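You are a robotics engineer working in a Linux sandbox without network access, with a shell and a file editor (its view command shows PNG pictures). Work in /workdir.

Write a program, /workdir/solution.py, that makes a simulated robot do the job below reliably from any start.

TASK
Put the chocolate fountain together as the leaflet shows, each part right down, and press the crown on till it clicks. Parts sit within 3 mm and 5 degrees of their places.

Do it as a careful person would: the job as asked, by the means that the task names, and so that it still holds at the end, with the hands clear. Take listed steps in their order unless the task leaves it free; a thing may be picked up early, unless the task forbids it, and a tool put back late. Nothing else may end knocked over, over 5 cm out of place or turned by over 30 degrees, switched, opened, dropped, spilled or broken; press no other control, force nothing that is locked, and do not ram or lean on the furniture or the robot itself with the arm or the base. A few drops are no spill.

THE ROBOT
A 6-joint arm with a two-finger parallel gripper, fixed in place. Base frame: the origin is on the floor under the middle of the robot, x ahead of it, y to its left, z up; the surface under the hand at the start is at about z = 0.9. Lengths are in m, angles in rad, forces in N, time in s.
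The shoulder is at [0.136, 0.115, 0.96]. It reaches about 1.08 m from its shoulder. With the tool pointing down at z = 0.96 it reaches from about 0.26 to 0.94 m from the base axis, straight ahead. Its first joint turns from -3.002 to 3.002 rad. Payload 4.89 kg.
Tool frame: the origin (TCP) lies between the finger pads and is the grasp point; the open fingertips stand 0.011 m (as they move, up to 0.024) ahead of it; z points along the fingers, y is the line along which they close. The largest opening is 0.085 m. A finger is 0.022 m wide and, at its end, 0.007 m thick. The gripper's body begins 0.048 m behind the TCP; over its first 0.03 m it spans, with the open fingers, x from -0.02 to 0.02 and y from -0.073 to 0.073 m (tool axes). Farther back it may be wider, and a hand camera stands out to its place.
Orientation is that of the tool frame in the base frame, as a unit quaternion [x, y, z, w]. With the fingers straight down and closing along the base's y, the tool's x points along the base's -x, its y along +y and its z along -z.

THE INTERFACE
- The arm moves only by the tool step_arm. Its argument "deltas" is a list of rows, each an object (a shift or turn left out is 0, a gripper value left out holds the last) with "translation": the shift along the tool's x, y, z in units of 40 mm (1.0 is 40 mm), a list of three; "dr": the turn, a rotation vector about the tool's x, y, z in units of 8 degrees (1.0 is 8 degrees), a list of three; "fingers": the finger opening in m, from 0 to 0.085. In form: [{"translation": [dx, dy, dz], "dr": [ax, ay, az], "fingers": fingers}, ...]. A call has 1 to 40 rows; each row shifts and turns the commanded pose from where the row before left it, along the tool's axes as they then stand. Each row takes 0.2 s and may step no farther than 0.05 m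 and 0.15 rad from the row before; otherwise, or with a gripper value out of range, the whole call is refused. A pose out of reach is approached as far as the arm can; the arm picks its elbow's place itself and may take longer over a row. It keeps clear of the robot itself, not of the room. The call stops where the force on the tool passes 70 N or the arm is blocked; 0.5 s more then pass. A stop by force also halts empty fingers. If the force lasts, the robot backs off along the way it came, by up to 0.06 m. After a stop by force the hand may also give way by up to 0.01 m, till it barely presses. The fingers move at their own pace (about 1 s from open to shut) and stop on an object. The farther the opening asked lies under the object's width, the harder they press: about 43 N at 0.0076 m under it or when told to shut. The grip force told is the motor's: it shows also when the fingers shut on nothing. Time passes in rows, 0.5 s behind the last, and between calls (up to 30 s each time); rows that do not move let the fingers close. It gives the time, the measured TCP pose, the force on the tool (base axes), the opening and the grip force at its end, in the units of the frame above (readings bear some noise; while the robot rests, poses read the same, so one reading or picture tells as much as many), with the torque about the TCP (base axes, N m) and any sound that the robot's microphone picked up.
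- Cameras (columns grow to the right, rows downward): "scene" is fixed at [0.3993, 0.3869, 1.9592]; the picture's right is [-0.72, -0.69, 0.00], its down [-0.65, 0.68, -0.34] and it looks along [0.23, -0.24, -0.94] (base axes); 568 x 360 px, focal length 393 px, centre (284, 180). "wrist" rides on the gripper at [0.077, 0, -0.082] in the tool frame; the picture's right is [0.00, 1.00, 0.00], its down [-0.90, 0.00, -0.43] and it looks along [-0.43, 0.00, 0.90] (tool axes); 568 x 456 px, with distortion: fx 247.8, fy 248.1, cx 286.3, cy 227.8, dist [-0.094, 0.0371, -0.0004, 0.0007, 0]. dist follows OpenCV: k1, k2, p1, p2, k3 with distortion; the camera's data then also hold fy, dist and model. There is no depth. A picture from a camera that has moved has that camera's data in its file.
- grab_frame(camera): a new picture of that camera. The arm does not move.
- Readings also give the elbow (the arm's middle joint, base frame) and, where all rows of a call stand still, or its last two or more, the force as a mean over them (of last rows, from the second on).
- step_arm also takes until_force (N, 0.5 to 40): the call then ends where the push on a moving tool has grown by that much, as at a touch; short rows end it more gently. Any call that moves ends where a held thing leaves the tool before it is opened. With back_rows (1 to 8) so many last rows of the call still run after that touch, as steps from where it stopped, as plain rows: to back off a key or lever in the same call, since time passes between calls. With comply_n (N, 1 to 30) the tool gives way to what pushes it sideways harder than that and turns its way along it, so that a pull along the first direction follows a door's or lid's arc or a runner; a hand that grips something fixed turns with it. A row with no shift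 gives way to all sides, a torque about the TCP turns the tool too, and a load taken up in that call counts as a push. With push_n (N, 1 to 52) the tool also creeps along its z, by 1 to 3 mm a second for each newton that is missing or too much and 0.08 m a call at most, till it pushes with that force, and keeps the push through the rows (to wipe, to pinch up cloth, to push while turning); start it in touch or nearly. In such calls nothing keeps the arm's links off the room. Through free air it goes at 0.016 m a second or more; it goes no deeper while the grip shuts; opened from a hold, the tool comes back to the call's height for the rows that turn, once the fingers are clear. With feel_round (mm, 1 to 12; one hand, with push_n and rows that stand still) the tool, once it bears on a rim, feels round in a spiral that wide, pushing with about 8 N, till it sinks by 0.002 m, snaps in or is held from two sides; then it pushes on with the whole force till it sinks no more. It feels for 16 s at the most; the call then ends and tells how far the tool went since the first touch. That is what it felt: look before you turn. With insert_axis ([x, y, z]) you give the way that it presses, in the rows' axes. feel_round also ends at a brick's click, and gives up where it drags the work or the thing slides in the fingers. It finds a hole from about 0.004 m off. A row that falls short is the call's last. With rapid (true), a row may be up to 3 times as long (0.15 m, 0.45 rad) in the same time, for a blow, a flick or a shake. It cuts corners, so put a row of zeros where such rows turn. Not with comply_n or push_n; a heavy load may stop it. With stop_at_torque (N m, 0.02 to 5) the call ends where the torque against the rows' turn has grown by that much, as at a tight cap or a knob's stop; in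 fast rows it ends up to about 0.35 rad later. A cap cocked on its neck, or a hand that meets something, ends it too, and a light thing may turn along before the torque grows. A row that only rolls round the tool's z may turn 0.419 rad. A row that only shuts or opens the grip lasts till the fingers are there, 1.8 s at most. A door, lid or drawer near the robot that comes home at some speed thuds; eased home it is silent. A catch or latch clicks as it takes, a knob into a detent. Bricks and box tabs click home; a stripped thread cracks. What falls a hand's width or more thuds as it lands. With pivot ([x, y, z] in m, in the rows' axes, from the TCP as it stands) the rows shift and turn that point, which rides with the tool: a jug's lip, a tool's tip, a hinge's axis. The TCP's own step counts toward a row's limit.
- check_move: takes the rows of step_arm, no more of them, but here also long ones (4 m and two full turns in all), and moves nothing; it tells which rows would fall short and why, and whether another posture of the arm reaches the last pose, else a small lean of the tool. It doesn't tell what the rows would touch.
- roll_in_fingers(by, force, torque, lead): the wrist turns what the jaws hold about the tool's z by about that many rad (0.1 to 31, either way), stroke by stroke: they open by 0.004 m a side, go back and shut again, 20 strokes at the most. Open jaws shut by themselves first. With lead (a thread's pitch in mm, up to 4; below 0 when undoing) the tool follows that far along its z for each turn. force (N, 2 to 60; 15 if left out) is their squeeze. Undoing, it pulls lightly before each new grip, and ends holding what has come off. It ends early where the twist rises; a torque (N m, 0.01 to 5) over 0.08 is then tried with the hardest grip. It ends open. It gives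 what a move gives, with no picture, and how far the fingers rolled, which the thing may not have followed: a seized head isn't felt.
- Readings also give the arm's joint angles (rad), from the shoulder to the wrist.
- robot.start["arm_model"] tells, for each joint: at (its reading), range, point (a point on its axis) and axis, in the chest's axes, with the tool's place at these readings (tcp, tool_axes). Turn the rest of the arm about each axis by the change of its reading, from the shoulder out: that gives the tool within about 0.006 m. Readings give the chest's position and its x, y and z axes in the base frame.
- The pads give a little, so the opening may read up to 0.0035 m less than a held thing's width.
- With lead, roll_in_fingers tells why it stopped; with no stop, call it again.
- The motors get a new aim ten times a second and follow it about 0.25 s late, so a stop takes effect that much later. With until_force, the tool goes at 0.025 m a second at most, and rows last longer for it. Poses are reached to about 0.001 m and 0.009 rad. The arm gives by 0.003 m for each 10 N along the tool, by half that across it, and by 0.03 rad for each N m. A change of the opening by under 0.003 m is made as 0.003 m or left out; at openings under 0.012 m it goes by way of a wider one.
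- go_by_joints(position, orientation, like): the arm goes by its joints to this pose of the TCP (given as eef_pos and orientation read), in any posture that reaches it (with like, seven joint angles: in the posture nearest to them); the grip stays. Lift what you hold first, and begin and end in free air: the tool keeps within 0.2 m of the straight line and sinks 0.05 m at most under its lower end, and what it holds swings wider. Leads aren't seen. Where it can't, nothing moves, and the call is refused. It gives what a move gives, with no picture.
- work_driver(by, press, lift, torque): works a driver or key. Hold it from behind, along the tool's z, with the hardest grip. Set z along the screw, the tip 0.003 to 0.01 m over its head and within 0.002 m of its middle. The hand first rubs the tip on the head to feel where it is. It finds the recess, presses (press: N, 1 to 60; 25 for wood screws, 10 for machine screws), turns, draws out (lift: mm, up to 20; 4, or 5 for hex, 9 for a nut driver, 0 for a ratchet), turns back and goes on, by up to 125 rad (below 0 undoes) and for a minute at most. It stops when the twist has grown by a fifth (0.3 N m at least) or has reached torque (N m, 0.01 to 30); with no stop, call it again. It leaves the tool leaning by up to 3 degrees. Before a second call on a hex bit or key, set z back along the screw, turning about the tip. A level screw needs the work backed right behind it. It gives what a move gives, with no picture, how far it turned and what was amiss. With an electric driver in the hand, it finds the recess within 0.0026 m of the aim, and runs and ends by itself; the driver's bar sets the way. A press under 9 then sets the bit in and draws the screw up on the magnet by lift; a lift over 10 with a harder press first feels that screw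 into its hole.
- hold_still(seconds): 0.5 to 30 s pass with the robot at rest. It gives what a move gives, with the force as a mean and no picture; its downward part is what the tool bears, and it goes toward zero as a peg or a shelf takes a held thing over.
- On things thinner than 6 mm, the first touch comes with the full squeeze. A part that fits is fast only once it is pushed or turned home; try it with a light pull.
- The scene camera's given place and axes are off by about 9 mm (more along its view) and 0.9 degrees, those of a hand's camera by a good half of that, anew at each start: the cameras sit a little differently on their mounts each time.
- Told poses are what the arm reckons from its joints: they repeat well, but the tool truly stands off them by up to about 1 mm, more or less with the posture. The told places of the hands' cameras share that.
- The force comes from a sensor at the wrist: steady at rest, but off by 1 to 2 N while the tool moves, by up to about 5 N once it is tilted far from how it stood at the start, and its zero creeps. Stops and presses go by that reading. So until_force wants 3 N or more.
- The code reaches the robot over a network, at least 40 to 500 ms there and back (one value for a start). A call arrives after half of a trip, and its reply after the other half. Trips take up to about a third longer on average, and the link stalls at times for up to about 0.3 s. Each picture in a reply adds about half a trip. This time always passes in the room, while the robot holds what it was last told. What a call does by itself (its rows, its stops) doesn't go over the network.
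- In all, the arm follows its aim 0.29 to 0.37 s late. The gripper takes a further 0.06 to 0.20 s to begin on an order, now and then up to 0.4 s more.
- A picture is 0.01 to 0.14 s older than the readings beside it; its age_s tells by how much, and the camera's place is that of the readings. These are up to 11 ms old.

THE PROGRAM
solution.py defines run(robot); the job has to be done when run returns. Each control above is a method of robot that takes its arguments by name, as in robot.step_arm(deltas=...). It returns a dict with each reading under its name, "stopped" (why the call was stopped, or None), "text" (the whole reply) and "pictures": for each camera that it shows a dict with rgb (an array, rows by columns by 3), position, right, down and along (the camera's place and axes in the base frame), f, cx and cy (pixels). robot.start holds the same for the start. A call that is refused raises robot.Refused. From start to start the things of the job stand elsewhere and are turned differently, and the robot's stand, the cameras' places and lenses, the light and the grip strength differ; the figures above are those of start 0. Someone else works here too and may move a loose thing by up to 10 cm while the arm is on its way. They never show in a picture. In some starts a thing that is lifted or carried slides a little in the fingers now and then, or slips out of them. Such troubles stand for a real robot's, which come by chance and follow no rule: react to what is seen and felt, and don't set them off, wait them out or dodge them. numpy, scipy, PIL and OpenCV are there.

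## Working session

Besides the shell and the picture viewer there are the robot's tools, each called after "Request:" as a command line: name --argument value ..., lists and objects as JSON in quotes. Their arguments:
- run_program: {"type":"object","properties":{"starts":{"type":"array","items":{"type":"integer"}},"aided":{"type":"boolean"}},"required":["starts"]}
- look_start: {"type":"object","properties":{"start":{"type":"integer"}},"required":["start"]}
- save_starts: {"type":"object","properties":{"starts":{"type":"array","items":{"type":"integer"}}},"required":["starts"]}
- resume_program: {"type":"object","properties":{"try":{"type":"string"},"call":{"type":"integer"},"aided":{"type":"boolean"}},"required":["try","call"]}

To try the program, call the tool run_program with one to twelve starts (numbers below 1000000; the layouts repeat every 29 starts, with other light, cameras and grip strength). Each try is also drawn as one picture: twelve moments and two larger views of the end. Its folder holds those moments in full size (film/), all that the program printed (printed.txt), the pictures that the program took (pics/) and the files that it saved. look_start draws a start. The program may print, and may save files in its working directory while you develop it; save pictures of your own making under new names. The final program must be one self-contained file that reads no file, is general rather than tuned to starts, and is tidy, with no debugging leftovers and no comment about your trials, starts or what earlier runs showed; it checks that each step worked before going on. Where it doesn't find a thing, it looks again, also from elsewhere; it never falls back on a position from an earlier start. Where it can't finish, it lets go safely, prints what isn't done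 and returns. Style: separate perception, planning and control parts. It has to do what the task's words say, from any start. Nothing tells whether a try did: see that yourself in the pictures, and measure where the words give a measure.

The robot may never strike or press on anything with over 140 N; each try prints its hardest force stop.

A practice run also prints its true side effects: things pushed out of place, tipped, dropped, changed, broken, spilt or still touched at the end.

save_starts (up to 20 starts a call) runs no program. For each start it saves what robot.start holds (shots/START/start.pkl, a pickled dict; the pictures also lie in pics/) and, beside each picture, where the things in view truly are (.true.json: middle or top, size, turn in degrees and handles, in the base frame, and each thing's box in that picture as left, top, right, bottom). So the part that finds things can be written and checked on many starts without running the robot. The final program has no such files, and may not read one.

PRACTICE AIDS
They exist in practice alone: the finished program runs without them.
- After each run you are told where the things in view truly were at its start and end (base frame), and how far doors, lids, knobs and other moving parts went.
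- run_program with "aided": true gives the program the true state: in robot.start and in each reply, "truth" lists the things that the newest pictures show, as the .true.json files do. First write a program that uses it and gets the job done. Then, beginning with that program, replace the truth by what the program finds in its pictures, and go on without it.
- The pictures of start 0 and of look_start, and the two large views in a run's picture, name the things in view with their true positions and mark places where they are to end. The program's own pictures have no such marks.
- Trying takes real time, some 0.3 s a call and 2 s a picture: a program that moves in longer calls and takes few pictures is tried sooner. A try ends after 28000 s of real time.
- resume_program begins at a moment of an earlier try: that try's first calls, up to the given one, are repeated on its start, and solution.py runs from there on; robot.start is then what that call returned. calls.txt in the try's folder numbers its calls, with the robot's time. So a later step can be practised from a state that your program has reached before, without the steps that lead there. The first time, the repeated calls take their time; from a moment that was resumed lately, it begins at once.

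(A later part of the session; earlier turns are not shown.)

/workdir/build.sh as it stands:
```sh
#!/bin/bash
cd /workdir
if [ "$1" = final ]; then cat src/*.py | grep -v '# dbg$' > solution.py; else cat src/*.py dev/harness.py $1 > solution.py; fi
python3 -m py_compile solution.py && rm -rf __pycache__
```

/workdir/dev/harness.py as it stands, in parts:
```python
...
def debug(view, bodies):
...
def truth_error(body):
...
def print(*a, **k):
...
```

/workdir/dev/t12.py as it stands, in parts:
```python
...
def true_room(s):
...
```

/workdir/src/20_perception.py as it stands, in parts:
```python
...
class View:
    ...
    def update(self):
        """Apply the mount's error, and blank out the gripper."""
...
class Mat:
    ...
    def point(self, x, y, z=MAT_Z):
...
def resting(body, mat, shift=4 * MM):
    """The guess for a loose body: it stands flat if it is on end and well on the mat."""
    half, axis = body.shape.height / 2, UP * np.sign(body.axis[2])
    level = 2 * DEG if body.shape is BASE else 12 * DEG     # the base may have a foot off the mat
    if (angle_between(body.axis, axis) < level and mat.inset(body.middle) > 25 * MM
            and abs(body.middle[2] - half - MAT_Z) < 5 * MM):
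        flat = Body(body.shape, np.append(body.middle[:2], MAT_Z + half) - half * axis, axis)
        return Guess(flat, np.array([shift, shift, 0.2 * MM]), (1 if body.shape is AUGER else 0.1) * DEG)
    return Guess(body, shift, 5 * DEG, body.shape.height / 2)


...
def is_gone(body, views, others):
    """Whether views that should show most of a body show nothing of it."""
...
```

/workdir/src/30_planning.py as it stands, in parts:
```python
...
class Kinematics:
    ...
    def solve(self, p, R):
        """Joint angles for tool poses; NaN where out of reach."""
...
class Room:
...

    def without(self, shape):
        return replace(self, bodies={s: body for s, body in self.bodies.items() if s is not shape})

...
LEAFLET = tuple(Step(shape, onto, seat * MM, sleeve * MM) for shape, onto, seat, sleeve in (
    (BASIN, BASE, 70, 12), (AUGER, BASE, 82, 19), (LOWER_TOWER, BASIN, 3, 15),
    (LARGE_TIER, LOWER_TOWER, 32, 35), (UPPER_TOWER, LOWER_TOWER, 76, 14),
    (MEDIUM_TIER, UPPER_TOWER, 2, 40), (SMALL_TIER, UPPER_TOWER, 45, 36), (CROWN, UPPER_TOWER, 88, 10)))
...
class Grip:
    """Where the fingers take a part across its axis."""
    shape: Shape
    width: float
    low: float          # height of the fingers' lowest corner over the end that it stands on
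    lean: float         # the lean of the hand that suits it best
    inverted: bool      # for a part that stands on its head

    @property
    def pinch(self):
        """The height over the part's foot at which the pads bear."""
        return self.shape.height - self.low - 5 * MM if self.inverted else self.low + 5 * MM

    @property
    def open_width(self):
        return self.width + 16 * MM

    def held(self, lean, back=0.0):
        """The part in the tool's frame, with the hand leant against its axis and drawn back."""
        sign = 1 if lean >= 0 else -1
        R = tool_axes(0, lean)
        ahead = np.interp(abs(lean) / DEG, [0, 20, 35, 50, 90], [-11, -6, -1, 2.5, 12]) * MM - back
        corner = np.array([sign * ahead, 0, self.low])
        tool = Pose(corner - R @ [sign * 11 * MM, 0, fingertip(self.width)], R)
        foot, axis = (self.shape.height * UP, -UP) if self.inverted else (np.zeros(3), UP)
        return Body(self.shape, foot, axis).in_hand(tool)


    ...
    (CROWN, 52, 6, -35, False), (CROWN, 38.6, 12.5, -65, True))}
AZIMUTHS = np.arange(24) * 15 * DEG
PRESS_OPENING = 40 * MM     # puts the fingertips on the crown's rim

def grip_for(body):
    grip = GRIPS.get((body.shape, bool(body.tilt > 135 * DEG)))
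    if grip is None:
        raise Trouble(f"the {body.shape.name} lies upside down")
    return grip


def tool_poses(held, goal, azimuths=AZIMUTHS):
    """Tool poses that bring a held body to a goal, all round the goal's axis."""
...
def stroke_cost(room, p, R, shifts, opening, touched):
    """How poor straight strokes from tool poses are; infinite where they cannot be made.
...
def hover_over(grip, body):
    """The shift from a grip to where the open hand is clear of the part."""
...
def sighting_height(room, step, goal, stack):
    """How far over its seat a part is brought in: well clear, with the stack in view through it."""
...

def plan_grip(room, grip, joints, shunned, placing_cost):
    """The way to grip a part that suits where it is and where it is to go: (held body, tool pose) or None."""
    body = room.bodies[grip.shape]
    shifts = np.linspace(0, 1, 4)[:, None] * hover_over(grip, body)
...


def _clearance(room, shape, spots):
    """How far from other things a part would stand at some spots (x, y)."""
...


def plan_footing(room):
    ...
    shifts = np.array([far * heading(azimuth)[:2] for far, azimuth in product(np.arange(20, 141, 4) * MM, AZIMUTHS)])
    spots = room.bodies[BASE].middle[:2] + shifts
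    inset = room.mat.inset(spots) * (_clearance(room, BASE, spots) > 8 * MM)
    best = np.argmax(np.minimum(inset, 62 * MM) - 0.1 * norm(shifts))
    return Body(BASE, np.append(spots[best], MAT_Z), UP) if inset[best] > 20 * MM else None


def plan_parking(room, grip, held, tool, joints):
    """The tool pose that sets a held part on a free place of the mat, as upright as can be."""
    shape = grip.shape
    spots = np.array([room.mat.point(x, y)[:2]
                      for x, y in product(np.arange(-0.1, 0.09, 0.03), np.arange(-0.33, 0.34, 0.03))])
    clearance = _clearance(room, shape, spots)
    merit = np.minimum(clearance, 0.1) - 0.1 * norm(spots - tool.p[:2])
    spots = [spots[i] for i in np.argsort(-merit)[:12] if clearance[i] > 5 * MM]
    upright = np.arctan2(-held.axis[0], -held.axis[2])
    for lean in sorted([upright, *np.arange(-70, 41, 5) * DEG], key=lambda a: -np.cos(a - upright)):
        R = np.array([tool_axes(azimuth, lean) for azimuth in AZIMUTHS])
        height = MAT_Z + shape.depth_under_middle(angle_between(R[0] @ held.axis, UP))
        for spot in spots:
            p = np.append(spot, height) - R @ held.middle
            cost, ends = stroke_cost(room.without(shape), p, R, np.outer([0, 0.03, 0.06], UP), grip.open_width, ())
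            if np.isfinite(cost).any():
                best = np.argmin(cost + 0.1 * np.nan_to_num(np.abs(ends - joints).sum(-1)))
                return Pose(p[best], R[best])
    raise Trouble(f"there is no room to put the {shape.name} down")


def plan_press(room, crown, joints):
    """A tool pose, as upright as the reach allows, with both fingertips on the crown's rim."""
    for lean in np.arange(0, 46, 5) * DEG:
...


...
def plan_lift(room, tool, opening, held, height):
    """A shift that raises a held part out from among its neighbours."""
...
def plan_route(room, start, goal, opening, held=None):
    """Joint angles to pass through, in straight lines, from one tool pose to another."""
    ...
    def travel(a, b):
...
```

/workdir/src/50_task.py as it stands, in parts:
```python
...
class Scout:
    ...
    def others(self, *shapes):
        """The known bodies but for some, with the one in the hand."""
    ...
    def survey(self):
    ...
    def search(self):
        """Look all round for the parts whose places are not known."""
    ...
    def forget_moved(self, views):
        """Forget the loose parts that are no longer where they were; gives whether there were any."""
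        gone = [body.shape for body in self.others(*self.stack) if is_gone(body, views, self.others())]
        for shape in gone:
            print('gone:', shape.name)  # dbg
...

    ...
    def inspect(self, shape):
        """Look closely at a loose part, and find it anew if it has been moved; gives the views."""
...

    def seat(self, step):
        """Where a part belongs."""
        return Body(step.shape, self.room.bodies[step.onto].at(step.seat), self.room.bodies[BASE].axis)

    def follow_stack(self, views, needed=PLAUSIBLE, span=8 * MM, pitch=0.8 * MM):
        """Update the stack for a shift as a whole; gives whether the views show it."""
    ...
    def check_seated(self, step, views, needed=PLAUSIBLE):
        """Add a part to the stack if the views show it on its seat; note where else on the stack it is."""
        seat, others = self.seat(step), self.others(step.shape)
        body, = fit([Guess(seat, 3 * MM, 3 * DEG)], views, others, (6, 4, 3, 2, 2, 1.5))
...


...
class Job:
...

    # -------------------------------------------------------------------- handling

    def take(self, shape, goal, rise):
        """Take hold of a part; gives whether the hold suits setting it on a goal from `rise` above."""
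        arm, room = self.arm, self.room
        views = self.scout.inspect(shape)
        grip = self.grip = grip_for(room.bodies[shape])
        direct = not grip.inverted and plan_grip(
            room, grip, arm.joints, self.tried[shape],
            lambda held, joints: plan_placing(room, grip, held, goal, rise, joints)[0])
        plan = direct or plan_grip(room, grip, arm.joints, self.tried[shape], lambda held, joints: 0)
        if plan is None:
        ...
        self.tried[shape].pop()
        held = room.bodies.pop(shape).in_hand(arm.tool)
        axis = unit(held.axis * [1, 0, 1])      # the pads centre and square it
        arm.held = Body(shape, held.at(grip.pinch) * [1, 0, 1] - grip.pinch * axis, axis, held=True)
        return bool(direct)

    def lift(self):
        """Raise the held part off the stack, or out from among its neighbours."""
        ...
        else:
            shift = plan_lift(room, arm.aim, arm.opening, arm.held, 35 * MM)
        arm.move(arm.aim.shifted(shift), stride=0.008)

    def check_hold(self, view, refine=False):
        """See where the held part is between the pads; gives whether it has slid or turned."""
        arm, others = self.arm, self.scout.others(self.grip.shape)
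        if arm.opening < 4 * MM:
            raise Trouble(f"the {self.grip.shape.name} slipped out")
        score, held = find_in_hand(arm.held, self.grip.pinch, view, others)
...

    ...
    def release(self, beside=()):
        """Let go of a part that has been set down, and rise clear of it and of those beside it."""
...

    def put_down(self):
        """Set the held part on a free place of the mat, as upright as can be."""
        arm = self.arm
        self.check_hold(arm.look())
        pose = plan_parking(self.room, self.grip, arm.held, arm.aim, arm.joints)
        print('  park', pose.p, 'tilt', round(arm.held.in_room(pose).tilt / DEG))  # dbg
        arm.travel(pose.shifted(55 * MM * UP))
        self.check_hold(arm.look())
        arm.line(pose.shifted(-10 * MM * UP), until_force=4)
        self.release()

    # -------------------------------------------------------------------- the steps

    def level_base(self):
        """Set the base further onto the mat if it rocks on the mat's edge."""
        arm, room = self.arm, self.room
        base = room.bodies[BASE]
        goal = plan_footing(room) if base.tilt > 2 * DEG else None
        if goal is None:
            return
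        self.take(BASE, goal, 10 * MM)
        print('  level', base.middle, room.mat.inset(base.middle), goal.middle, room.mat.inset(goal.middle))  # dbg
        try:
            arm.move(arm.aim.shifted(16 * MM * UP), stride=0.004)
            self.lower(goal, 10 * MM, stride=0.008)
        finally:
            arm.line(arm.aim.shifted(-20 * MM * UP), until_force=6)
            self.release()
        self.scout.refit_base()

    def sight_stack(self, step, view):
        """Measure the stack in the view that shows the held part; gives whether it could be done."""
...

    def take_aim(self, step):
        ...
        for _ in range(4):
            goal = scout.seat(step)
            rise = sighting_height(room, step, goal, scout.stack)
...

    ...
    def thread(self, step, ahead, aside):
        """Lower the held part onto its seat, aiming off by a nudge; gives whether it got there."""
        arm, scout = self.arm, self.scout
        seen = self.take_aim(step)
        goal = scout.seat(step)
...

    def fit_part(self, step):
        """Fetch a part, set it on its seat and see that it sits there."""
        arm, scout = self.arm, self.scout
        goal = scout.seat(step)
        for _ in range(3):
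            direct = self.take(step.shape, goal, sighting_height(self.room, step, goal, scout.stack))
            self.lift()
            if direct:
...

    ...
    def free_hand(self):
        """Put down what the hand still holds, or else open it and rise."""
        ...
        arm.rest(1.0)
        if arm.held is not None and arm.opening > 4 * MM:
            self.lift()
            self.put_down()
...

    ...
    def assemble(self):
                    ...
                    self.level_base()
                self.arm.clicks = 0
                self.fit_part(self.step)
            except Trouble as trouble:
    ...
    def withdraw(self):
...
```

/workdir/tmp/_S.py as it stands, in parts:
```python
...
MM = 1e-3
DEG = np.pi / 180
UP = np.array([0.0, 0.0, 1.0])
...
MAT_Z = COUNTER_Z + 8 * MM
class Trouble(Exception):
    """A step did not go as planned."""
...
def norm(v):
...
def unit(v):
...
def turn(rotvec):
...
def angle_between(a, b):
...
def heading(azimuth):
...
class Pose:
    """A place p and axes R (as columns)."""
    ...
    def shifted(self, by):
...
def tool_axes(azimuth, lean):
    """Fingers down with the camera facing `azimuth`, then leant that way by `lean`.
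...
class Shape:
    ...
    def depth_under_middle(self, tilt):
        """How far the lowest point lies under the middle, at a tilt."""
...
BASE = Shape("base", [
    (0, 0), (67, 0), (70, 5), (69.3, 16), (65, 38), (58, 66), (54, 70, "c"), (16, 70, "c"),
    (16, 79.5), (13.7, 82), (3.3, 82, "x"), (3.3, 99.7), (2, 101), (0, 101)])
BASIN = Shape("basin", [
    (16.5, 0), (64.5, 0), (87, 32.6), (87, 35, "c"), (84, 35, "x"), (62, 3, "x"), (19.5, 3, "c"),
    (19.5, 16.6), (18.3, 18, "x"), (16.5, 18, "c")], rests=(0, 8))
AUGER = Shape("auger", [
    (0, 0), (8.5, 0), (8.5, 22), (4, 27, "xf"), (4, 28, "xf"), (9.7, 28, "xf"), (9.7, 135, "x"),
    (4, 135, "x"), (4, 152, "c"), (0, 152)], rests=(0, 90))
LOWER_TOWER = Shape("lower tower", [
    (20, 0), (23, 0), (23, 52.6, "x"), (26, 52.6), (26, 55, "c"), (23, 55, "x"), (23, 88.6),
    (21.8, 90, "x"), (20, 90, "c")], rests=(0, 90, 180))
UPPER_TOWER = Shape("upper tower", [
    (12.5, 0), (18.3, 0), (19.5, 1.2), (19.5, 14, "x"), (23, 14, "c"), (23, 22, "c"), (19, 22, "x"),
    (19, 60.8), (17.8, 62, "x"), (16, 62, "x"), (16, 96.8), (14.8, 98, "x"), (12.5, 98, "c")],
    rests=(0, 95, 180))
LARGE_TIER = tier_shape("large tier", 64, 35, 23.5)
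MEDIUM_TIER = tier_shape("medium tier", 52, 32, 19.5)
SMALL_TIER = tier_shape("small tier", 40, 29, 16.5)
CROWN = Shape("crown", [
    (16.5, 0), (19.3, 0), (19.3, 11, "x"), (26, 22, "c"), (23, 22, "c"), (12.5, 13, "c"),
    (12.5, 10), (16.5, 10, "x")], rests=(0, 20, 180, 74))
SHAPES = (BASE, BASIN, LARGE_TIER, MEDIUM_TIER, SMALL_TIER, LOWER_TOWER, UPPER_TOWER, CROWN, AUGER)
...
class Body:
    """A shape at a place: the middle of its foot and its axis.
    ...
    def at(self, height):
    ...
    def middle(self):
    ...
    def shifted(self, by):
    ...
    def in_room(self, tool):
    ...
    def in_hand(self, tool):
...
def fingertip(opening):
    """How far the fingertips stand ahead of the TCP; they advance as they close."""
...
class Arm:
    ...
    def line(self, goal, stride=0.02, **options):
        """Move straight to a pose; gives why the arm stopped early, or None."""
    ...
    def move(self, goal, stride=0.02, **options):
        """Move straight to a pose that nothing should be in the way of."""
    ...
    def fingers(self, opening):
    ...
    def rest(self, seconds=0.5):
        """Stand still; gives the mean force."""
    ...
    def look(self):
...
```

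```bash
cd /workdir && python3 - <<'EOF'
p='src/30_planning.py'
s=open(p).read()

# ---- grips
old=s[s.index('    def held(self, lean, back=0.0):'):s.index('AZIMUTHS = ')]
new='''    def _held(self, lean, corner, frame=np.eye(3)):
        """The part in the tool's frame, with the hand leant in a frame and its lowest corner at a point."""
        R = frame @ tool_axes(0, lean)
        tool = Pose(corner - R @ [np.copysign(11 * MM, lean), 0, fingertip(self.width)], R)
        foot, axis = (self.shape.height * UP, -UP) if self.inverted else (np.zeros(3), UP)
        return Body(self.shape, foot, axis).in_hand(tool)

    def holds(self, body):
        """The ways to hold a body: (how poorly it suits, the body in the tool's frame)."""
        for lean, back in product(np.arange(-75, 76, 5) * DEG, (0, 4 * MM, 8 * MM) if body.lies else (0,)):
            misfit = ((lean - self.lean) / (20 * DEG)) ** 2
            ahead = np.interp(abs(lean) / DEG, [0, 20, 35, 50, 90], [-11, -6, -1, 2.5, 12]) * MM - back
            yield (min(misfit, 3 + 0.3 * np.sqrt(misfit)) + back / (6 * MM),
                   self._held(lean, np.array([np.copysign(1, lean) * ahead, 0, self.low])))

    def squared(self, held):
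        """A held body once the pads have centred and squared it."""
        axis = unit(held.axis * [1, 0, 1])
        return replace(held, foot=held.at(self.pinch) * [1, 0, 1] - self.pinch * axis, axis=axis)

    def landings(self, upright):
        """The ways to put the part down, the best first: (lean of the hand, height to let go at)."""
        leans = sorted([upright, *np.arange(-70, 41, 5) * DEG], key=lambda lean: -np.cos(lean - upright))
        return [(lean, 0) for lean in leans]


class RimGrip(Grip):
    """Where the fingers take an upturned tier by its wall, with one of them inside."""
    open_width = 26 * MM
    retreat = 90 * MM

    def holds(self, body):
        for lean, side in product(np.array([45, 40, 50, 35, -60, -50, -40]) * DEG, (-1, 1)):
            corner = np.array([0, side * (self.shape.radius - 6 * MM), self.low])
            yield np.sqrt(abs(lean - self.lean) / (10 * DEG)), self._held(lean, corner, turn([-side * 19 * DEG, 0, 0]))

    def squared(self, held):
        return held

    def landings(self, upright):
        """Far enough past its edge to tip onto its foot, and as low as the hand can go."""
        return [(upright - np.copysign(tilt * DEG, upright), fall * MM)
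                for fall, tilt in product(range(0, 76, 15), (45, 52, 59))]


GRIPS = {(shape, inverted): Grip(shape, width * MM, low * MM, lean * DEG, inverted)
         for shape, width, low, lean, inverted in (
    (BASE, 32, 72, 0, False), (BASIN, 39, 5.5, -40, False), (AUGER, 19.4, 98, 15, False),
    (LOWER_TOWER, 46, 63, -50, False), (LOWER_TOWER, 46, 55, -65, True),
    (UPPER_TOWER, 32, 65, -40, False), (UPPER_TOWER, 39, 86, -65, True),
    (LARGE_TIER, 53, 25, -50, False), (MEDIUM_TIER, 45, 22, -50, False), (SMALL_TIER, 39, 19, -45, False),
    (CROWN, 52, 6, -35, False), (CROWN, 38.6, 12.5, -65, True))}
GRIPS.update({(tier, True): RimGrip(tier, 5 * MM, tier.height - 12 * MM, 45 * DEG, True)
              for tier in (LARGE_TIER, MEDIUM_TIER, SMALL_TIER)})
'''
s=s.replace(old,new)
s=s.replace('''    inverted: bool      # for a part that stands on its head
''','''    inverted: bool      # for a part that stands on its head
    retreat = 0.0       # how far the fingers have to draw back once they have let go
''')

old=s[s.index('def plan_grip('):s.index('def _clearance(')]
new='''def plan_grip(room, grip, joints, shunned=(), placing_cost=lambda held, joints: 0):
    """The way to grip a part that suits where it is and where it is to go: (held body, tool pose) or None."""
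    body = room.bodies[grip.shape]
    shifts = np.linspace(0, 1, 4)[:, None] * hover_over(grip, body)
    least, best = np.inf, None
    for misfit, held in sorted(grip.holds(body), key=lambda hold: hold[0]):
        if misfit > least:
            break
        p, R = tool_poses(held, body)
        cost, starts = stroke_cost(room, p, R, shifts, grip.open_width, (grip.shape,))
        cost = cost + misfit + 0.05 * np.nan_to_num(np.abs(starts - joints).sum(-1))
        for pose in shunned:
            cost[(R * pose.R).sum((1, 2)) > 1 + 2 * np.cos(25 * DEG)] += 5
        for i in np.argsort(cost)[:3]:
            if cost[i] < least and (total := cost[i] + placing_cost(held, starts[i])) < least:
                least, best = total, (held, Pose(p[i], R[i]))
    return best


def can_grip(room, shape, joints):
    return plan_grip(room, grip_for(room.bodies[shape]), joints) is not None


def find_hemmed_in(room, stack, joints):
    """The first part that there would be no room to grip when its turn comes, or None."""
    room = room.without()
    for step in LEAFLET[len(stack) - 1:]:
        if step.shape in room.bodies and not can_grip(room, step.shape, joints):
            return step.shape
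        room.bodies[step.shape] = seat_of(room, step)
    return None


def plan_clearing(room, stack, joints):
    """What to put aside so that no part is hemmed in: that part, a neighbour, or the top of the stack."""
    shape = find_hemmed_in(room, stack, joints)
    if shape is None or can_grip(room, shape, joints):
        return shape
    for other in room.bodies:
        if other not in (shape, *stack) and can_grip(room.without(other), shape, joints):
            return other
    return stack[-1] if can_grip(room.without(*stack[1:]), shape, joints) else None


'''
s=s.replace(old,new)

s=s.replace('''    def without(self, shape):
        return replace(self, bodies={s: body for s, body in self.bodies.items() if s is not shape})''','''    def without(self, *shapes):
        return replace(self, bodies={shape: body for shape, body in self.bodies.items() if shape not in shapes})''')
s=s.replace('''def grip_for(body):''','''def seat_of(room, step):
    """Where a part belongs."""
    return Body(step.shape, room.bodies[step.onto].at(step.seat), room.bodies[BASE].axis)


def grip_for(body):''')

s=s.replace('''    spots = room.bodies[BASE].middle[:2] + shifts
    inset = room.mat.inset(spots) * (_clearance(room, BASE, spots) > 8 * MM)
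''','''    spots = room.bodies[BASE].middle[:2] + shifts
    clearance = np.minimum(_clearance(room, BASE, spots), _clearance(room, BASE, spots - shifts / 2))
    inset = room.mat.inset(spots) * (clearance > 6 * MM)
''')

old=s[s.index('def plan_parking('):s.index('def plan_press(')]
new='''def plan_parking(room, grip, held, tool, joints):
    """The tool pose that sets a held part on a free place of the mat, as upright as can be."""
    shape = grip.shape
    spots = np.array([room.mat.point(x, y)[:2]
                      for x, y in product(np.arange(-0.1, 0.09, 0.03), np.arange(-0.33, 0.34, 0.03))])
    clearance = _clearance(room, shape, spots)
    merit = (np.minimum(clearance, 0.1) - 0.1 * norm(spots - tool.p[:2])
             + np.minimum(norm(spots - room.bodies[BASE].foot[:2]), 0.2))
    spots = [spots[i] for i in np.argsort(-merit)[:12] if clearance[i] > 5 * MM]
    for lean, fall in grip.landings(np.arctan2(-held.axis[0], -held.axis[2])):
        R = np.array([tool_axes(azimuth, lean) for azimuth in AZIMUTHS])
        height = MAT_Z + fall + shape.depth_under_middle(angle_between(R[0] @ held.axis, UP))
        shifts = np.outer([0, 0.03, 0.06, 0], UP) - np.array([0, 0, 0, grip.retreat])[:, None] * R[:, None, :, 2]
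        for spot in spots:
            p = np.append(spot, height) - R @ held.middle
            cost, ends = stroke_cost(room.without(shape), p, R, shifts, grip.open_width, ())
            if np.isfinite(cost).any():
                best = np.argmin(cost + 0.1 * np.nan_to_num(np.abs(ends - joints).sum(-1)))
                return Pose(p[best], R[best])
    raise Trouble(f"there is no room to put the {shape.name} down")


'''
s=s.replace(old,new)
open(p,'w').write(s)

p='src/20_perception.py'
s=open(p).read()
s=s.replace("mat.inset(body.middle) > 25 * MM","mat.inset(body.middle) > 12 * MM")
open(p,'w').write(s)

p='src/50_task.py'
s=open(p).read()
s=s.replace('''    def seat(self, step):
        """Where a part belongs."""
        return Body(step.shape, self.room.bodies[step.onto].at(step.seat), self.room.bodies[BASE].axis)

''','')
s=s.replace("self.seat(step)","seat_of(self.room, step)").replace("scout.seat(step)","seat_of(room, step)")
s=s.replace('''        """Lower the held part onto its seat, aiming off by a nudge; gives whether it got there."""
        arm, scout = self.arm, self.scout
''','''        """Lower the held part onto its seat, aiming off by a nudge; gives whether it got there."""
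        arm, room = self.arm, self.room
''')
s=s.replace('''        """Fetch a part, set it on its seat and see that it sits there."""
        arm, scout = self.arm, self.scout
''','''        """Fetch a part, set it on its seat and see that it sits there."""
        arm, room, scout = self.arm, self.room, self.scout
''')
s=s.replace("sighting_height(self.room, step, goal, scout.stack))\n            self.lift()","sighting_height(room, step, goal, scout.stack))\n            self.lift()")
s=s.replace("def take(self, shape, goal, rise):","def take(self, shape, goal=None, rise=0.0):")
s=s.replace("direct = not grip.inverted and plan_grip(","direct = goal and not grip.inverted and plan_grip(")
s=s.replace("plan_grip(room, grip, arm.joints, self.tried[shape], lambda held, joints: 0)","plan_grip(room, grip, arm.joints, self.tried[shape])")
s=s.replace('''        held = room.bodies.pop(shape).in_hand(arm.tool)
        axis = unit(held.axis * [1, 0, 1])      # the pads centre and square it
        arm.held = Body(shape, held.at(grip.pinch) * [1, 0, 1] - grip.pinch * axis, axis, held=True)
''','''        arm.held = grip.squared(room.bodies.pop(shape).in_hand(arm.tool))
''')
s=s.replace('''        if arm.opening < 4 * MM:
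            raise Trouble(f"the {self.grip.shape.name} slipped out")''','''        if not self.holding:
            raise Trouble(f"the {self.grip.shape.name} slipped out")''')
s=s.replace('''        if arm.held is not None and arm.opening > 4 * MM:
            self.lift()''','''        if self.holding:
            self.lift()''')
s=s.replace('''    # -------------------------------------------------------------------- handling

''','''    # -------------------------------------------------------------------- handling

    @property
    def holding(self):
        return self.arm.held is not None and self.arm.opening > self.grip.width / 5

''')
old=s[s.index('    def put_down(self):'):s.index('    # -------------------------------------------------------------------- the steps')]
new='''    def put_down(self):
        """Set the held part on a free place of the mat, as upright as can be."""
        arm = self.arm
        if isinstance(self.grip, RimGrip):
            return self.tip_over()
        self.check_hold(arm.look())
        pose = plan_parking(self.room, self.grip, arm.held, arm.aim, arm.joints)
        print('  park', pose.p, 'tilt', round(arm.held.in_room(pose).tilt / DEG))  # dbg
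        arm.travel(pose.shifted(55 * MM * UP))
        self.check_hold(arm.look())
        arm.line(pose.shifted(-10 * MM * UP), until_force=4)
        return self.release()

    def tip_over(self):
        """Turn a tier that is held by its rim past its edge, and let it tip onto its foot."""
        arm, grip = self.arm, self.grip
        pose = plan_parking(self.room, grip, arm.held, arm.aim, arm.joints)
        print('  tip', pose.p, 'tilt', round(arm.held.in_room(pose).tilt / DEG), 'z', pose.R[:, 2], 'open', arm.opening * 1e3)  # dbg
        arm.travel(pose.shifted(40 * MM * UP))
        debug(arm.look(), [arm.held])  # dbg
        arm.line(pose, until_force=4)
        arm.fingers(grip.open_width)
        arm.held, self.room.unsure = None, True
        arm.move(arm.aim.shifted(-grip.retreat * pose.R[:, 2]), stride=0.008)
        debug(arm.look(), [])  # dbg
        arm.move(arm.aim.shifted(60 * MM * UP))
        arm.fingers(0.085)

'''
s=s.replace(old,new)
s=s.replace('''    def sight_stack(self, step, view):''','''    def make_room(self):
        """Put aside the parts that the stack would hem in, and what is in their way."""
        stack = self.scout.stack
        for _ in SHAPES:
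            shape = plan_clearing(self.room, stack, self.arm.joints)
            if shape is None:
                break
            print('aside:', shape.name)  # dbg
            if shape in stack:
                stack.remove(shape)
            self.take(shape)
            self.lift()
            self.put_down()

    def sight_stack(self, step, view):''')
s=s.replace('''                self.arm.clicks = 0
                self.fit_part(self.step)''','''                self.make_room()
                self.arm.clicks = 0
                self.fit_part(self.step)''')
open(p,'w').write(s)
EOF
cat > dev/x_flip.py <<'EOF'
# practice only: upset some parts on purpose, then let the program put them right
_UPSET = [SMALL_TIER, MEDIUM_TIER, LARGE_TIER, CROWN]
def _upset(job, shape):
    arm, room = job.arm, job.room
    g = GRIPS[shape, False]; GRIPS[shape, False] = replace(g, lean=-65 * DEG)
    job.take(shape); job.lift(); GRIPS[shape, False] = g
    up = np.arctan2(-arm.held.axis[0], -arm.held.axis[2])
    class G(Grip):
        retreat = 0.05
        def landings(s, u): return [((u / DEG + t) * DEG, f * MM) for t in (175, 165, 155) for f in range(30, 130, 10)]
    pose = plan_parking(room, G(shape, g.width, g.low, g.lean, False), arm.held, arm.aim, arm.joints)
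    print('upset', shape.name, round(arm.held.in_room(pose).tilt / DEG), pose.p)
    arm.travel(pose.shifted(0.03 * UP)); arm.move(pose); arm.fingers(0.085); arm.held = None; room.unsure = True
    arm.move(arm.aim.shifted(-0.05 * pose.R[:, 2])); arm.move(arm.aim.shifted(0.06 * UP))
def _real_run(robot):
    job = Job(robot); job.scout.survey()
    for shape in _UPSET:
        shaken, upset = False, False
        for k in range(7):
            try:
                if shaken: job.free_hand()
                shaken = False
                job.scout.search()
                if not upset: _upset(job, shape); upset = True; continue
                job.scout.inspect(shape)
                b = job.room.bodies[shape]
                print(shape.name, 'tilt', round(b.tilt / DEG), truth_error(b))
                if b.tilt < 15 * DEG: break
                job.take(shape); job.lift(); job.put_down()
            except Trouble as t:
                print(f'Trouble: {t}'); shaken = True
    job.withdraw()
EOF
./build.sh dev/x_flip.py; cd dev && python3 t12.py | head -4 && python3 - <<'EOF'
from t12 import *
st,room=true_room(0)
j=room.kinematics.solve(np.array(st['eef_pos']),Rotation.from_quat(st['orientation']).as_matrix())
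for sh in (S.SMALL_TIER,S.MEDIUM_TIER,S.LARGE_TIER):
    b=room.bodies[sh]; room.bodies[sh]=S.Body(sh,b.top,-S.UP)
    g=S.grip_for(room.bodies[sh]); t=time.time()
    held,pose=S.plan_grip(room,g,j)
    p=S.plan_parking(room.without(sh),g,held,pose,j)
    h=held.in_room(p)
    print(sh.name,pose.R[:,2],(pose.p-b.foot)*1e3,'park',p.p,p.R[:,2],round(h.tilt/S.DEG),round((h.middle[2]-sh.depth_under_middle(h.tilt)-S.MAT_Z)*1e3),round(time.time()-t,1))
    room.bodies[sh]=b
st,room=true_room(17); print(getattr(S.plan_clearing(room,[S.BASE],j),'name',None))
EOF
```

```text
 0  0.4/ -40  0.4/  15  0.0/ -50  0.0/ -45  0.2/ -40  0.0/ -50  0.0/ -45  0.0/ -35
 1  0.4/ -40  0.4/  15  0.0/ -50  0.0/ -50  0.1/ -35  0.0/ -50  0.0/ -45  0.0/ -35
 2  0.4/ -40  0.4/  15  0.0/ -50  0.0/ -45  0.0/ -40  0.0/ -50  0.0/ -45  0.0/ -35
 3  0.3/ -35  0.4/  15  0.0/ -50  0.0/ -50  0.0/ -40  0.0/ -50  0.0/ -45  0.0/ -35
small tier [ 0.33  0.67 -0.67] [ 23.81 -35.95  40.52] park [0.65 0.36 0.98] [-0.49  0.84 -0.24] 61 45 0.3
medium tier [ 0.7  -0.24 -0.67] [-8.37 54.25 43.52] park [0.72 0.33 0.98] [-0.49  0.84 -0.24] 61 30 0.2
large tier [ 0.42  0.62 -0.67] [-66.11   9.26  46.52] park [0.73 0.33 1.  ] [-0.49  0.84 -0.24] 61 45 0.2
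small tier
```

Request:
run_program --starts '[1,7,22]' --aided true

```text
start 1: the program crashed; ended at 524 s after 287 calls; force stops 0; side effects: fountain small tier is still touched; picture: runs/017_start1/film.png
truly, at the start (base frame, m): fountain base middle [0.699, 0.154, 0.958], turned -78.0 degrees; fountain basin middle [0.734, 0.476, 0.925], turned -178.0 degrees; auger middle [0.785, 0.02, 0.984], turned -90.0 degrees; lower tower middle [0.585, 0.0, 0.953], turned 148.0 degrees; upper tower middle [0.836, 0.256, 0.957], turned -156.0 degrees; large tier middle [0.785, -0.115, 0.925], turned -90.0 degrees; medium tier middle [0.632, -0.13, 0.924], turned -132.0 degrees; small tier middle [0.546, 0.257, 0.921], turned -79.0 degrees; fountain crown middle [0.549, 0.537, 0.917], turned -79.0 degrees
truly, at the end (base frame, m): fountain base middle [0.699, 0.154, 0.958], turned -78.0 degrees; fountain basin middle [0.734, 0.476, 0.925], turned -178.0 degrees; auger middle [0.785, 0.02, 0.984], turned -90.0 degrees; lower tower middle [0.585, 0.0, 0.953], turned 148.0 degrees; upper tower middle [0.836, 0.256, 0.957], turned -156.0 degrees; large tier middle [0.785, -0.115, 0.925], turned -90.0 degrees; medium tier middle [0.632, -0.13, 0.924], turned -132.0 degrees; small tier middle [0.797, -0.118, 1.314], turned -178.0 degrees; fountain crown middle [0.549, 0.537, 0.917], turned -79.0 degrees; salad spinner lid middle [1.008, -0.27, 1.043], turned to -0.0 degrees (shut 0.0, open 100.0); salad spinner crank middle [1.057, -0.27, 1.084], turned to 0.0 degrees (shut 0.0, open 360.0)
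truly, parts that move: salad spinner lid turns from 0 (shut) to 100 (open) degrees: -0 at the start, -0 to -0 on the way, -0 at the end; salad spinner crank turns from 0 (shut) to 360 (open) degrees: 0 at the start, 0 to 0 on the way, 0 at the end; spinner basket turns from 0 (shut) to 360 (open) degrees: 0 at the start, 0 to 0 on the way, 0 at the end
Trouble: there is no room to put the small tier down @29
Trouble: there is no room to put the small tier down @48
Trouble: there is no room to put the small tier down @66
Trouble: there is no room to put the small tier down @84
Trouble: there is no room to put the small tier down @102
Trouble: there is no room to put the small tier down @120
Trouble: there is no room to put the small tier down @139
Trouble: there is no room to grip the medium tier @188
Trouble: there is no room to put the medium tier down @191
Trouble: there is no room to put the medium tier down @194
Trouble: there is no room to put the medium tier down @197
Trouble: there is no room to put the medium tier down @200
Trouble: there is no room to put the medium tier down @203
Trouble: there is no room to put the medium tier down @206
Trouble: there is no room to grip the large tier @251
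Trouble: there is no room to put the large tier down @254
Trouble: there is no room to put the large tier down @257
Trouble: there is no room to put the large tier down @260
Trouble: there is no room to put the large tier down @263
Trouble: there is no room to put the large tier down @266
Trouble: there is no room to put the large tier down @269
Trouble: a pose is out of reach @269
Trouble: there is no room to put the large tier down @272
Trouble: there is no room to put the large tier down @275
Trouble: there is no room to put the large tier down @278
Trouble: there is no room to put the large tier down @281
Trouble: there is no room to put the large tier down @284
Trouble: there is no room to put the large tier down @287
Traceback (most recent call last):
  File "solution.py", line 1946, in run
    _real_run(_Spy(robot))
    ~~~~~~~~~^^^^^^^^^^^^^
  File "solution.py", line 1982, in _real_run
    job.withdraw()
    ~~~~~~~~~~~~^^
  File "solution.py", line 1871, in withdraw
    self.arm.travel(self.home)
    ~~~~~~~~~~~~~~~^^^^^^^^^^^
  File "solution.py", line 1314, in travel
    route = plan_route(self.room, self.aim, goal, self.opening, self.held)
  File "solution.py", line 1208, in plan_route
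    raise Trouble("a pose is out of reach")
<run_path>.Trouble: a pose is out of reach

start 7: the program ran to its end; ended at 1216 s after 641 calls; force stops 0; side effects: fountain crown is still touched; picture: runs/017_start7/film.png
truly, at the start (base frame, m): fountain base middle [0.677, 0.33, 0.958], turned -110.0 degrees; fountain basin middle [0.802, 0.629, 0.925], turned -91.0 degrees; auger middle [0.821, 0.209, 0.984], turned -91.0 degrees; lower tower middle [0.752, 0.489, 0.953], turned -168.0 degrees; upper tower middle [0.647, 0.601, 0.957], turned -91.0 degrees; large tier middle [0.819, 0.074, 0.925], turned -91.0 degrees; medium tier middle [0.651, 0.135, 0.924], turned -86.0 degrees; small tier middle [0.655, 0.501, 0.922], turned -91.0 degrees; fountain crown middle [0.611, 0.698, 0.919], turned -156.0 degrees
truly, at the end (base frame, m): fountain base middle [0.677, 0.33, 0.958], turned -110.0 degrees; fountain basin middle [0.802, 0.629, 0.925], turned -91.0 degrees; auger middle [0.821, 0.209, 0.984], turned -91.0 degrees; lower tower middle [0.752, 0.489, 0.953], turned -168.0 degrees; upper tower middle [0.647, 0.601, 0.957], turned -91.0 degrees; large tier middle [0.674, 0.799, 0.922], turned -152.0 degrees; medium tier middle [0.943, 0.082, 0.916], turned -113.0 degrees; small tier middle [0.754, 0.17, 0.922], turned 49.0 degrees; fountain crown middle [0.373, 0.275, 1.246], turned -119.0 degrees
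truly, parts that move: salad spinner lid turns from 0 (shut) to 100 (open) degrees: -0 at the start, -0 to -0 on the way, -0 at the end; salad spinner crank turns from 0 (shut) to 360 (open) degrees: 0 at the start, 0 to 0 on the way, 0 at the end; spinner basket turns from 0 (shut) to 360 (open) degrees: 0 at the start, 0 to 0 on the way, 0 at the end
Trouble: there is no room to put the small tier down @27
Trouble: there is no room to put the small tier down @45
Trouble: there is no room to put the small tier down @64
Trouble: there is no room to put the small tier down @83
Trouble: there is no room to put the small tier down @102
Trouble: there is no room to put the small tier down @120
Trouble: there is no room to put the small tier down @139
[call 185 heard: thud]
Trouble: there is no room to put the medium tier down @191
Trouble: there is no room to put the medium tier down @210
Trouble: there is no room to put the medium tier down @230
Trouble: there is no room to put the medium tier down @249
Trouble: there is no room to put the medium tier down @267
Trouble: there is no room to put the medium tier down @285
Trouble: there is no room to put the medium tier down @304
[call 351 heard: thud]
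Trouble: there is no room to put the large tier down @357
Trouble: there is no room to put the large tier down @375
Trouble: there is no room to put the large tier down @393
Trouble: there is no room to put the large tier down @411
Trouble: there is no room to put the large tier down @430
Trouble: there is no room to put the large tier down @448
Trouble: there is no room to put the large tier down @466
[call 520 heard: thud]
Trouble: there is no room to put the crown down @527
Trouble: there is no room to put the crown down @546
Trouble: there is no room to put the crown down @565
Trouble: there is no room to put the crown down @585
Trouble: there is no room to put the crown down @603
Trouble: there is no room to put the crown down @621
Trouble: there is no room to put the crown down @639

start 22: the program crashed; ended at 864 s after 466 calls; force stops 0; side effects: none; picture: runs/017_start22/film.png
truly, at the start (base frame, m): fountain base middle [0.69, 0.316, 0.958], turned 91.0 degrees; fountain basin middle [0.81, 0.54, 0.925], turned -90.0 degrees; auger middle [0.835, 0.12, 0.984], turned -90.0 degrees; lower tower middle [0.763, 0.112, 0.953], turned -120.0 degrees; upper tower middle [0.858, 0.384, 0.957], turned 36.0 degrees; large tier middle [0.835, -0.015, 0.925], turned -90.0 degrees; medium tier middle [0.626, -0.013, 0.924], turned -68.0 degrees; small tier middle [0.885, 0.293, 0.922], turned 6.0 degrees; fountain crown middle [0.612, 0.542, 0.919], turned 156.0 degrees
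truly, at the end (base frame, m): fountain base middle [0.69, 0.316, 0.958], turned 91.0 degrees; fountain basin middle [0.81, 0.54, 0.925], turned -90.0 degrees; auger middle [0.835, 0.12, 0.984], turned -87.0 degrees; lower tower middle [0.763, 0.112, 0.953], turned -120.0 degrees; upper tower middle [0.858, 0.384, 0.957], turned 36.0 degrees; large tier middle [0.615, 0.548, 0.925], turned -36.0 degrees; medium tier middle [0.949, -0.032, 0.921], turned -101.0 degrees; small tier middle [0.757, -0.08, 0.922], turned -43.0 degrees; fountain crown middle [0.589, 0.548, 0.915], turned -178.0 degrees; blue draining board middle [0.765, 0.27, 0.912], turned -90.0 degrees
truly, parts that move: salad spinner lid turns from 0 (shut) to 100 (open) degrees: -0 at the start, -0 to -0 on the way, -0 at the end; salad spinner crank turns from 0 (shut) to 360 (open) degrees: 0 at the start, 0 to 0 on the way, 0 at the end; spinner basket turns from 0 (shut) to 360 (open) degrees: 0 at the start, 0 to 0 on the way, 0 at the end
Trouble: there is no room to put the small tier down @29
Trouble: there is no room to put the small tier down @48
Trouble: there is no room to put the small tier down @66
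Trouble: there is no room to put the small tier down @85
Trouble: there is no room to put the small tier down @103
Trouble: there is no room to put the small tier down @121
Trouble: there is no room to put the small tier down @141
[call 166 heard: thud]
Trouble: there is no room to put the medium tier down @173
Trouble: there is no room to put the medium tier down @191
Trouble: there is no room to put the medium tier down @211
Trouble: there is no room to put the medium tier down @230
Trouble: there is no room to put the medium tier down @248
Trouble: there is no room to put the medium tier down @266
Trouble: there is no room to put the medium tier down @285
Trouble: there is no room to put the large tier down @321
Trouble: the hand met something on its way to the large tier @337
Trouble: there is no room to put the large tier down @350
Trouble: there is no room to put the large tier down @369
Trouble: there is no room to put the large tier down @387
Trouble: there is no room to put the large tier down @405
Trouble: there is no room to put the large tier down @423
Trouble: the crown has been moved @441
gone: large tier
gone: large tier
Traceback (most recent call last):
  File "solution.py", line 1946, in run
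    _real_run(_Spy(robot))
    ~~~~~~~~~^^^^^^^^^^^^^
  File "solution.py", line 1974, in _real_run
    if not upset: _upset(job, shape); upset = True; continue
                  ~~~~~~^^^^^^^^^^^^
  File "solution.py", line 1956, in _upset
    job.take(shape); job.lift(); GRIPS[shape, False] = g
    ~~~~~~~~^^^^^^^
  File "solution.py", line 1563, in take
    views = self.scout.inspect(shape)
  File "solution.py", line 1474, in inspect
    self.search()
    ~~~~~~~~~~~^^
  File "solution.py", line 1437, in search
    self.forget_moved(views)
    ~~~~~~~~~~~~~~~~~^^^^^^^
  File "solution.py", line 1448, in forget_moved
    del self.room.bodies[shape]
        ~~~~~~~~~~~~~~~~^^^^^^^
KeyError: <<run_path>.Shape object at 0x7f5996c3d370>
```

```bash
cd /workdir && python3 - <<'EOF'
p='src/50_task.py'
s=open(p).read()
s=s.replace('''        gone = [body.shape for body in self.others(*self.stack) if is_gone(body, views, self.others())]
''','''        gone = [shape for shape, body in self.room.bodies.items()
                if shape not in self.stack and is_gone(body, views, self.others())]
''')
s=s.replace('''            shift = plan_lift(room, arm.aim, arm.opening, arm.held, 35 * MM)
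''','''            shift = plan_lift(room, arm.aim, arm.opening, arm.held, 35 * MM) * (part.foot[2] < MAT_Z + 0.1)
''')
open(p,'w').write(s)
EOF
cat > dev/x_flip.py <<'EOF'
# practice only: upset some parts on purpose, then let the program put them right
_UPSET = [SMALL_TIER, MEDIUM_TIER, LARGE_TIER, CROWN]
def _upset_pose(room, held, joints):
    shape = held.shape
    spots = np.array([room.mat.point(x, y)[:2] for x, y in product(np.arange(-0.1, 0.06, 0.03), np.arange(-0.27, 0.28, 0.03))])
    spots = spots[np.argsort(-_clearance(room, shape, spots))[:4]]
    for tilt, h in sorted(product((175, 160, 145), range(40, 240, 15)), key=lambda a: a[1] - 2 * a[0]):
        for spot in spots:
            for az in AZIMUTHS[::2]:
                axis = np.sin(tilt * DEG) * heading(az) + np.cos(tilt * DEG) * UP
                p, R = tool_poses(held, Body(shape, np.append(spot, MAT_Z + h * MM) - axis * shape.height / 2, axis))
                c, _ = stroke_cost(room, p, R, [np.zeros(3), 0.03 * UP], 0.085, ())
                if np.isfinite(c).any(): return Pose(p[np.argmin(c)], R[np.argmin(c)])
def _upset(job, shape):
    arm, room = job.arm, job.room
    g = GRIPS[shape, False]; GRIPS[shape, False] = replace(g, lean=-75 * DEG)
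    try: job.take(shape); job.lift()
    finally: GRIPS[shape, False] = g
    pose = _upset_pose(room, arm.held, arm.joints)
    print('upset', shape.name, round(arm.held.in_room(pose).tilt / DEG), pose.p)
    arm.travel(pose.shifted(0.03 * UP)); arm.move(pose); arm.fingers(0.085); arm.held = None; room.unsure = True
    arm.rest(1); arm.line(arm.aim.shifted(0.03 * UP))
def _real_run(robot):
    job = Job(robot); job.scout.survey()
    for shape in _UPSET:
        shaken, upset = False, False
        for k in range(5):
            try:
                if shaken: job.free_hand()
                shaken = False
                job.scout.search()
                if not upset: _upset(job, shape); upset = True; continue
                job.scout.inspect(shape)
                b = job.room.bodies[shape]
                print(shape.name, 'tilt', round(b.tilt / DEG), truth_error(b))
                if b.tilt < 15 * DEG: break
                job.take(shape); job.lift(); job.put_down()
            except Trouble as t:
                print(f'Trouble: {t}'); shaken = True
        if job.arm.held is not None: return
    job.withdraw()
EOF
./build.sh dev/x_flip.py; cd dev && python3 - <<'EOF'
from t12 import *
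src=open('x_flip.py').read(); exec(src[:src.index('def _upset(job')],S.__dict__)
st,room=true_room(7)
j=room.kinematics.solve(np.array(st['eef_pos']),Rotation.from_quat(st['orientation']).as_matrix())
for sh in S._UPSET:
    g=S.replace(S.GRIPS[sh,False],lean=-75*S.DEG); t=time.time()
    held,pose=S.plan_grip(room,g,j)
    p=S._upset_pose(room.without(sh),held,j)
    h=held.in_room(p)
    print(sh.name,round(np.arctan2(-held.axis[0], -held.axis[2])/S.DEG),p.p,p.R[:,2],round(h.tilt/S.DEG),round((h.middle[2]-sh.depth_under_middle(h.tilt)-S.MAT_Z)*1e3),round(time.time()-t,1))
    try: S.plan_route(room.without(sh),pose.shifted(.035*S.UP),p.shifted(.03*S.UP),g.width,held)
    except S.Trouble as e: print(e)
EOF
```

```text
small tier -55 [0.76 0.17 1.08] [-0.31  0.95  0.02] 145 168 2.7
medium tier -65 [0.65 0.15 1.03] [-0.65  0.75  0.11] 160 123 2.2
large tier -55 [0.76 0.17 1.08] [-0.31  0.95  0.02] 145 160 2.8
crown -55 [0.73 0.2  1.03] [-0.36  0.93  0.05] 145 106 2.0
```

```bash
cd /workdir && python3 - <<'EOF'
p='dev/x_flip.py'
s=open(p).read()
s=s.replace("(175, 160, 145), range(40, 240, 15)), key=lambda a: a[1] - 2 * a[0])","(180, 170, 160, 145), range(40, 280, 15)), key=lambda a: a[1] - 4 * a[0])")
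open(p,'w').write(s)
EOF
./build.sh dev/x_flip.py
```

```text
(no output)
```

Request:
run_program --starts '[7,1]' --aided true

```text
start 7: the program ran to its end; ended at 871 s after 387 calls; force stops 0; side effects: none; picture: runs/018_start7/film.png
truly, at the start (base frame, m): fountain base middle [0.677, 0.33, 0.958], turned -110.0 degrees; fountain basin middle [0.802, 0.629, 0.925], turned -91.0 degrees; auger middle [0.821, 0.209, 0.984], turned -91.0 degrees; lower tower middle [0.752, 0.489, 0.953], turned -168.0 degrees; upper tower middle [0.647, 0.601, 0.957], turned -91.0 degrees; large tier middle [0.819, 0.074, 0.925], turned -91.0 degrees; medium tier middle [0.651, 0.135, 0.924], turned -86.0 degrees; small tier middle [0.655, 0.501, 0.922], turned -91.0 degrees; fountain crown middle [0.611, 0.698, 0.919], turned -156.0 degrees
truly, at the end (base frame, m): fountain base middle [0.677, 0.33, 0.958], turned -110.0 degrees; fountain basin middle [0.802, 0.629, 0.925], turned -91.0 degrees; auger middle [0.821, 0.209, 0.984], turned -90.0 degrees; lower tower middle [0.764, 0.485, 0.953], turned -166.0 degrees; upper tower middle [0.635, 0.625, 0.957], turned -56.0 degrees; large tier middle [0.705, 0.56, 0.935], turned -61.0 degrees; medium tier middle [0.692, -0.001, 0.924], turned -168.0 degrees; small tier middle [0.696, 0.214, 0.922], turned 17.0 degrees; fountain crown middle [0.586, 0.113, 0.918], turned 176.0 degrees
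truly, parts that move: salad spinner lid turns from 0 (shut) to 100 (open) degrees: -0 at the start, -0 to -0 on the way, -0 at the end; spinner basket turns from 0 (shut) to 360 (open) degrees: 0 at the start, 0 to 0 on the way, 0 at the end; salad spinner crank turns from 0 (shut) to 360 (open) degrees: 0 at the start, 0 to 0 on the way, 0 at the end
upset small tier 160 [0.74 0.19 1.06]
[call 32 heard: thud]
small tier tilt 0 TRUTH [ 1.74 -2.3   0.49] 0.0/0
upset medium tier 145 [0.65 0.11 0.99]
medium tier tilt 180 TRUTH [ 0.84  2.19 -0.09] 180.0/180
medium tier tilt 170 TRUTH [-0.06 -2.95 -2.02] 169.6/166
medium tier tilt 180 TRUTH [-0.15  0.66  0.04] 180.0/180
medium tier tilt 180 TRUTH [-0.11  0.82  0.02] 180.0/180
upset large tier 145 [0.78 0.1  1.07]
Trouble: there is no clear way for the arm @213
upset large tier 160 [0.64 0.48 1.15]
[call 236 heard: thud]
gone: lower tower
gone: upper tower
large tier tilt 180 TRUTH [ 0.02  3.98 -9.5 ] 180.0/154
Trouble: the large tier has been moved @259
large tier tilt 180 TRUTH [ 2.65  3.7  -9.48] 180.0/154
Trouble: the large tier has been moved @285
large tier tilt 180 TRUTH [ 0.02  4.38 -9.51] 180.0/154
Trouble: the large tier has been moved @310
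upset crown 160 [0.76 0.12 1.15]
[call 332 heard: thud]
crown tilt 0 TRUTH [124.49 449.18   0.92] 0.0/162

start 1: the program ran to its end; ended at 537 s after 234 calls; force stops 0; side effects: none; picture: runs/018_start1/film.png
truly, at the start (base frame, m): fountain base middle [0.699, 0.154, 0.958], turned -78.0 degrees; fountain basin middle [0.734, 0.476, 0.925], turned -178.0 degrees; auger middle [0.785, 0.02, 0.984], turned -90.0 degrees; lower tower middle [0.585, 0.0, 0.953], turned 148.0 degrees; upper tower middle [0.836, 0.256, 0.957], turned -156.0 degrees; large tier middle [0.785, -0.115, 0.925], turned -90.0 degrees; medium tier middle [0.632, -0.13, 0.924], turned -132.0 degrees; small tier middle [0.546, 0.257, 0.921], turned -79.0 degrees; fountain crown middle [0.549, 0.537, 0.917], turned -79.0 degrees
truly, at the end (base frame, m): fountain base middle [0.699, 0.154, 0.958], turned -78.0 degrees; fountain basin middle [0.734, 0.476, 0.925], turned -178.0 degrees; auger middle [0.785, 0.02, 0.984], turned -90.0 degrees; lower tower middle [0.585, 0.0, 0.953], turned 148.0 degrees; upper tower middle [0.836, 0.256, 0.957], turned -156.0 degrees; large tier middle [0.858, -0.096, 0.925], turned 33.0 degrees; medium tier middle [0.595, -0.177, 0.924], turned -37.0 degrees; small tier middle [0.646, 0.317, 0.922], turned -146.0 degrees; fountain crown middle [0.704, -0.07, 0.919], turned -133.0 degrees
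truly, parts that move: salad spinner lid turns from 0 (shut) to 100 (open) degrees: -0 at the start, -0 to -0 on the way, -0 at the end; spinner basket turns from 0 (shut) to 360 (open) degrees: 0 at the start, 0 to 0 on the way, 0 at the end; salad spinner crank turns from 0 (shut) to 360 (open) degrees: 0 at the start, 0 to 0 on the way, 0 at the end
upset small tier 170 [0.63 0.31 1.08]
[call 32 heard: thud]
small tier tilt 0 TRUTH [-0.06 -0.36  0.42] 0.0/0
upset medium tier 145 [ 0.65 -0.08  1.02]
[call 67 heard: thud]
medium tier tilt 180 TRUTH [-0.56  0.1   0.19] 180.0/180
medium tier tilt 0 TRUTH [-0.03  0.81 -0.04] 0.0/0
upset large tier 145 [ 0.74 -0.1   1.11]
[call 124 heard: thud]
large tier tilt 0 TRUTH [-0.63  0.2   0.44] 0.0/0
upset crown 180 [ 0.7  -0.05  1.13]
[call 155 heard: thud]
crown tilt 180 TRUTH [ 0.   -0.14  0.01] 180.0/180
gone: crown
crown tilt 72 TRUTH [-0.44 -0.02  0.08] 71.6/71
crown tilt 0 TRUTH [-0.56  0.14  0.  ] 0.0/0
```

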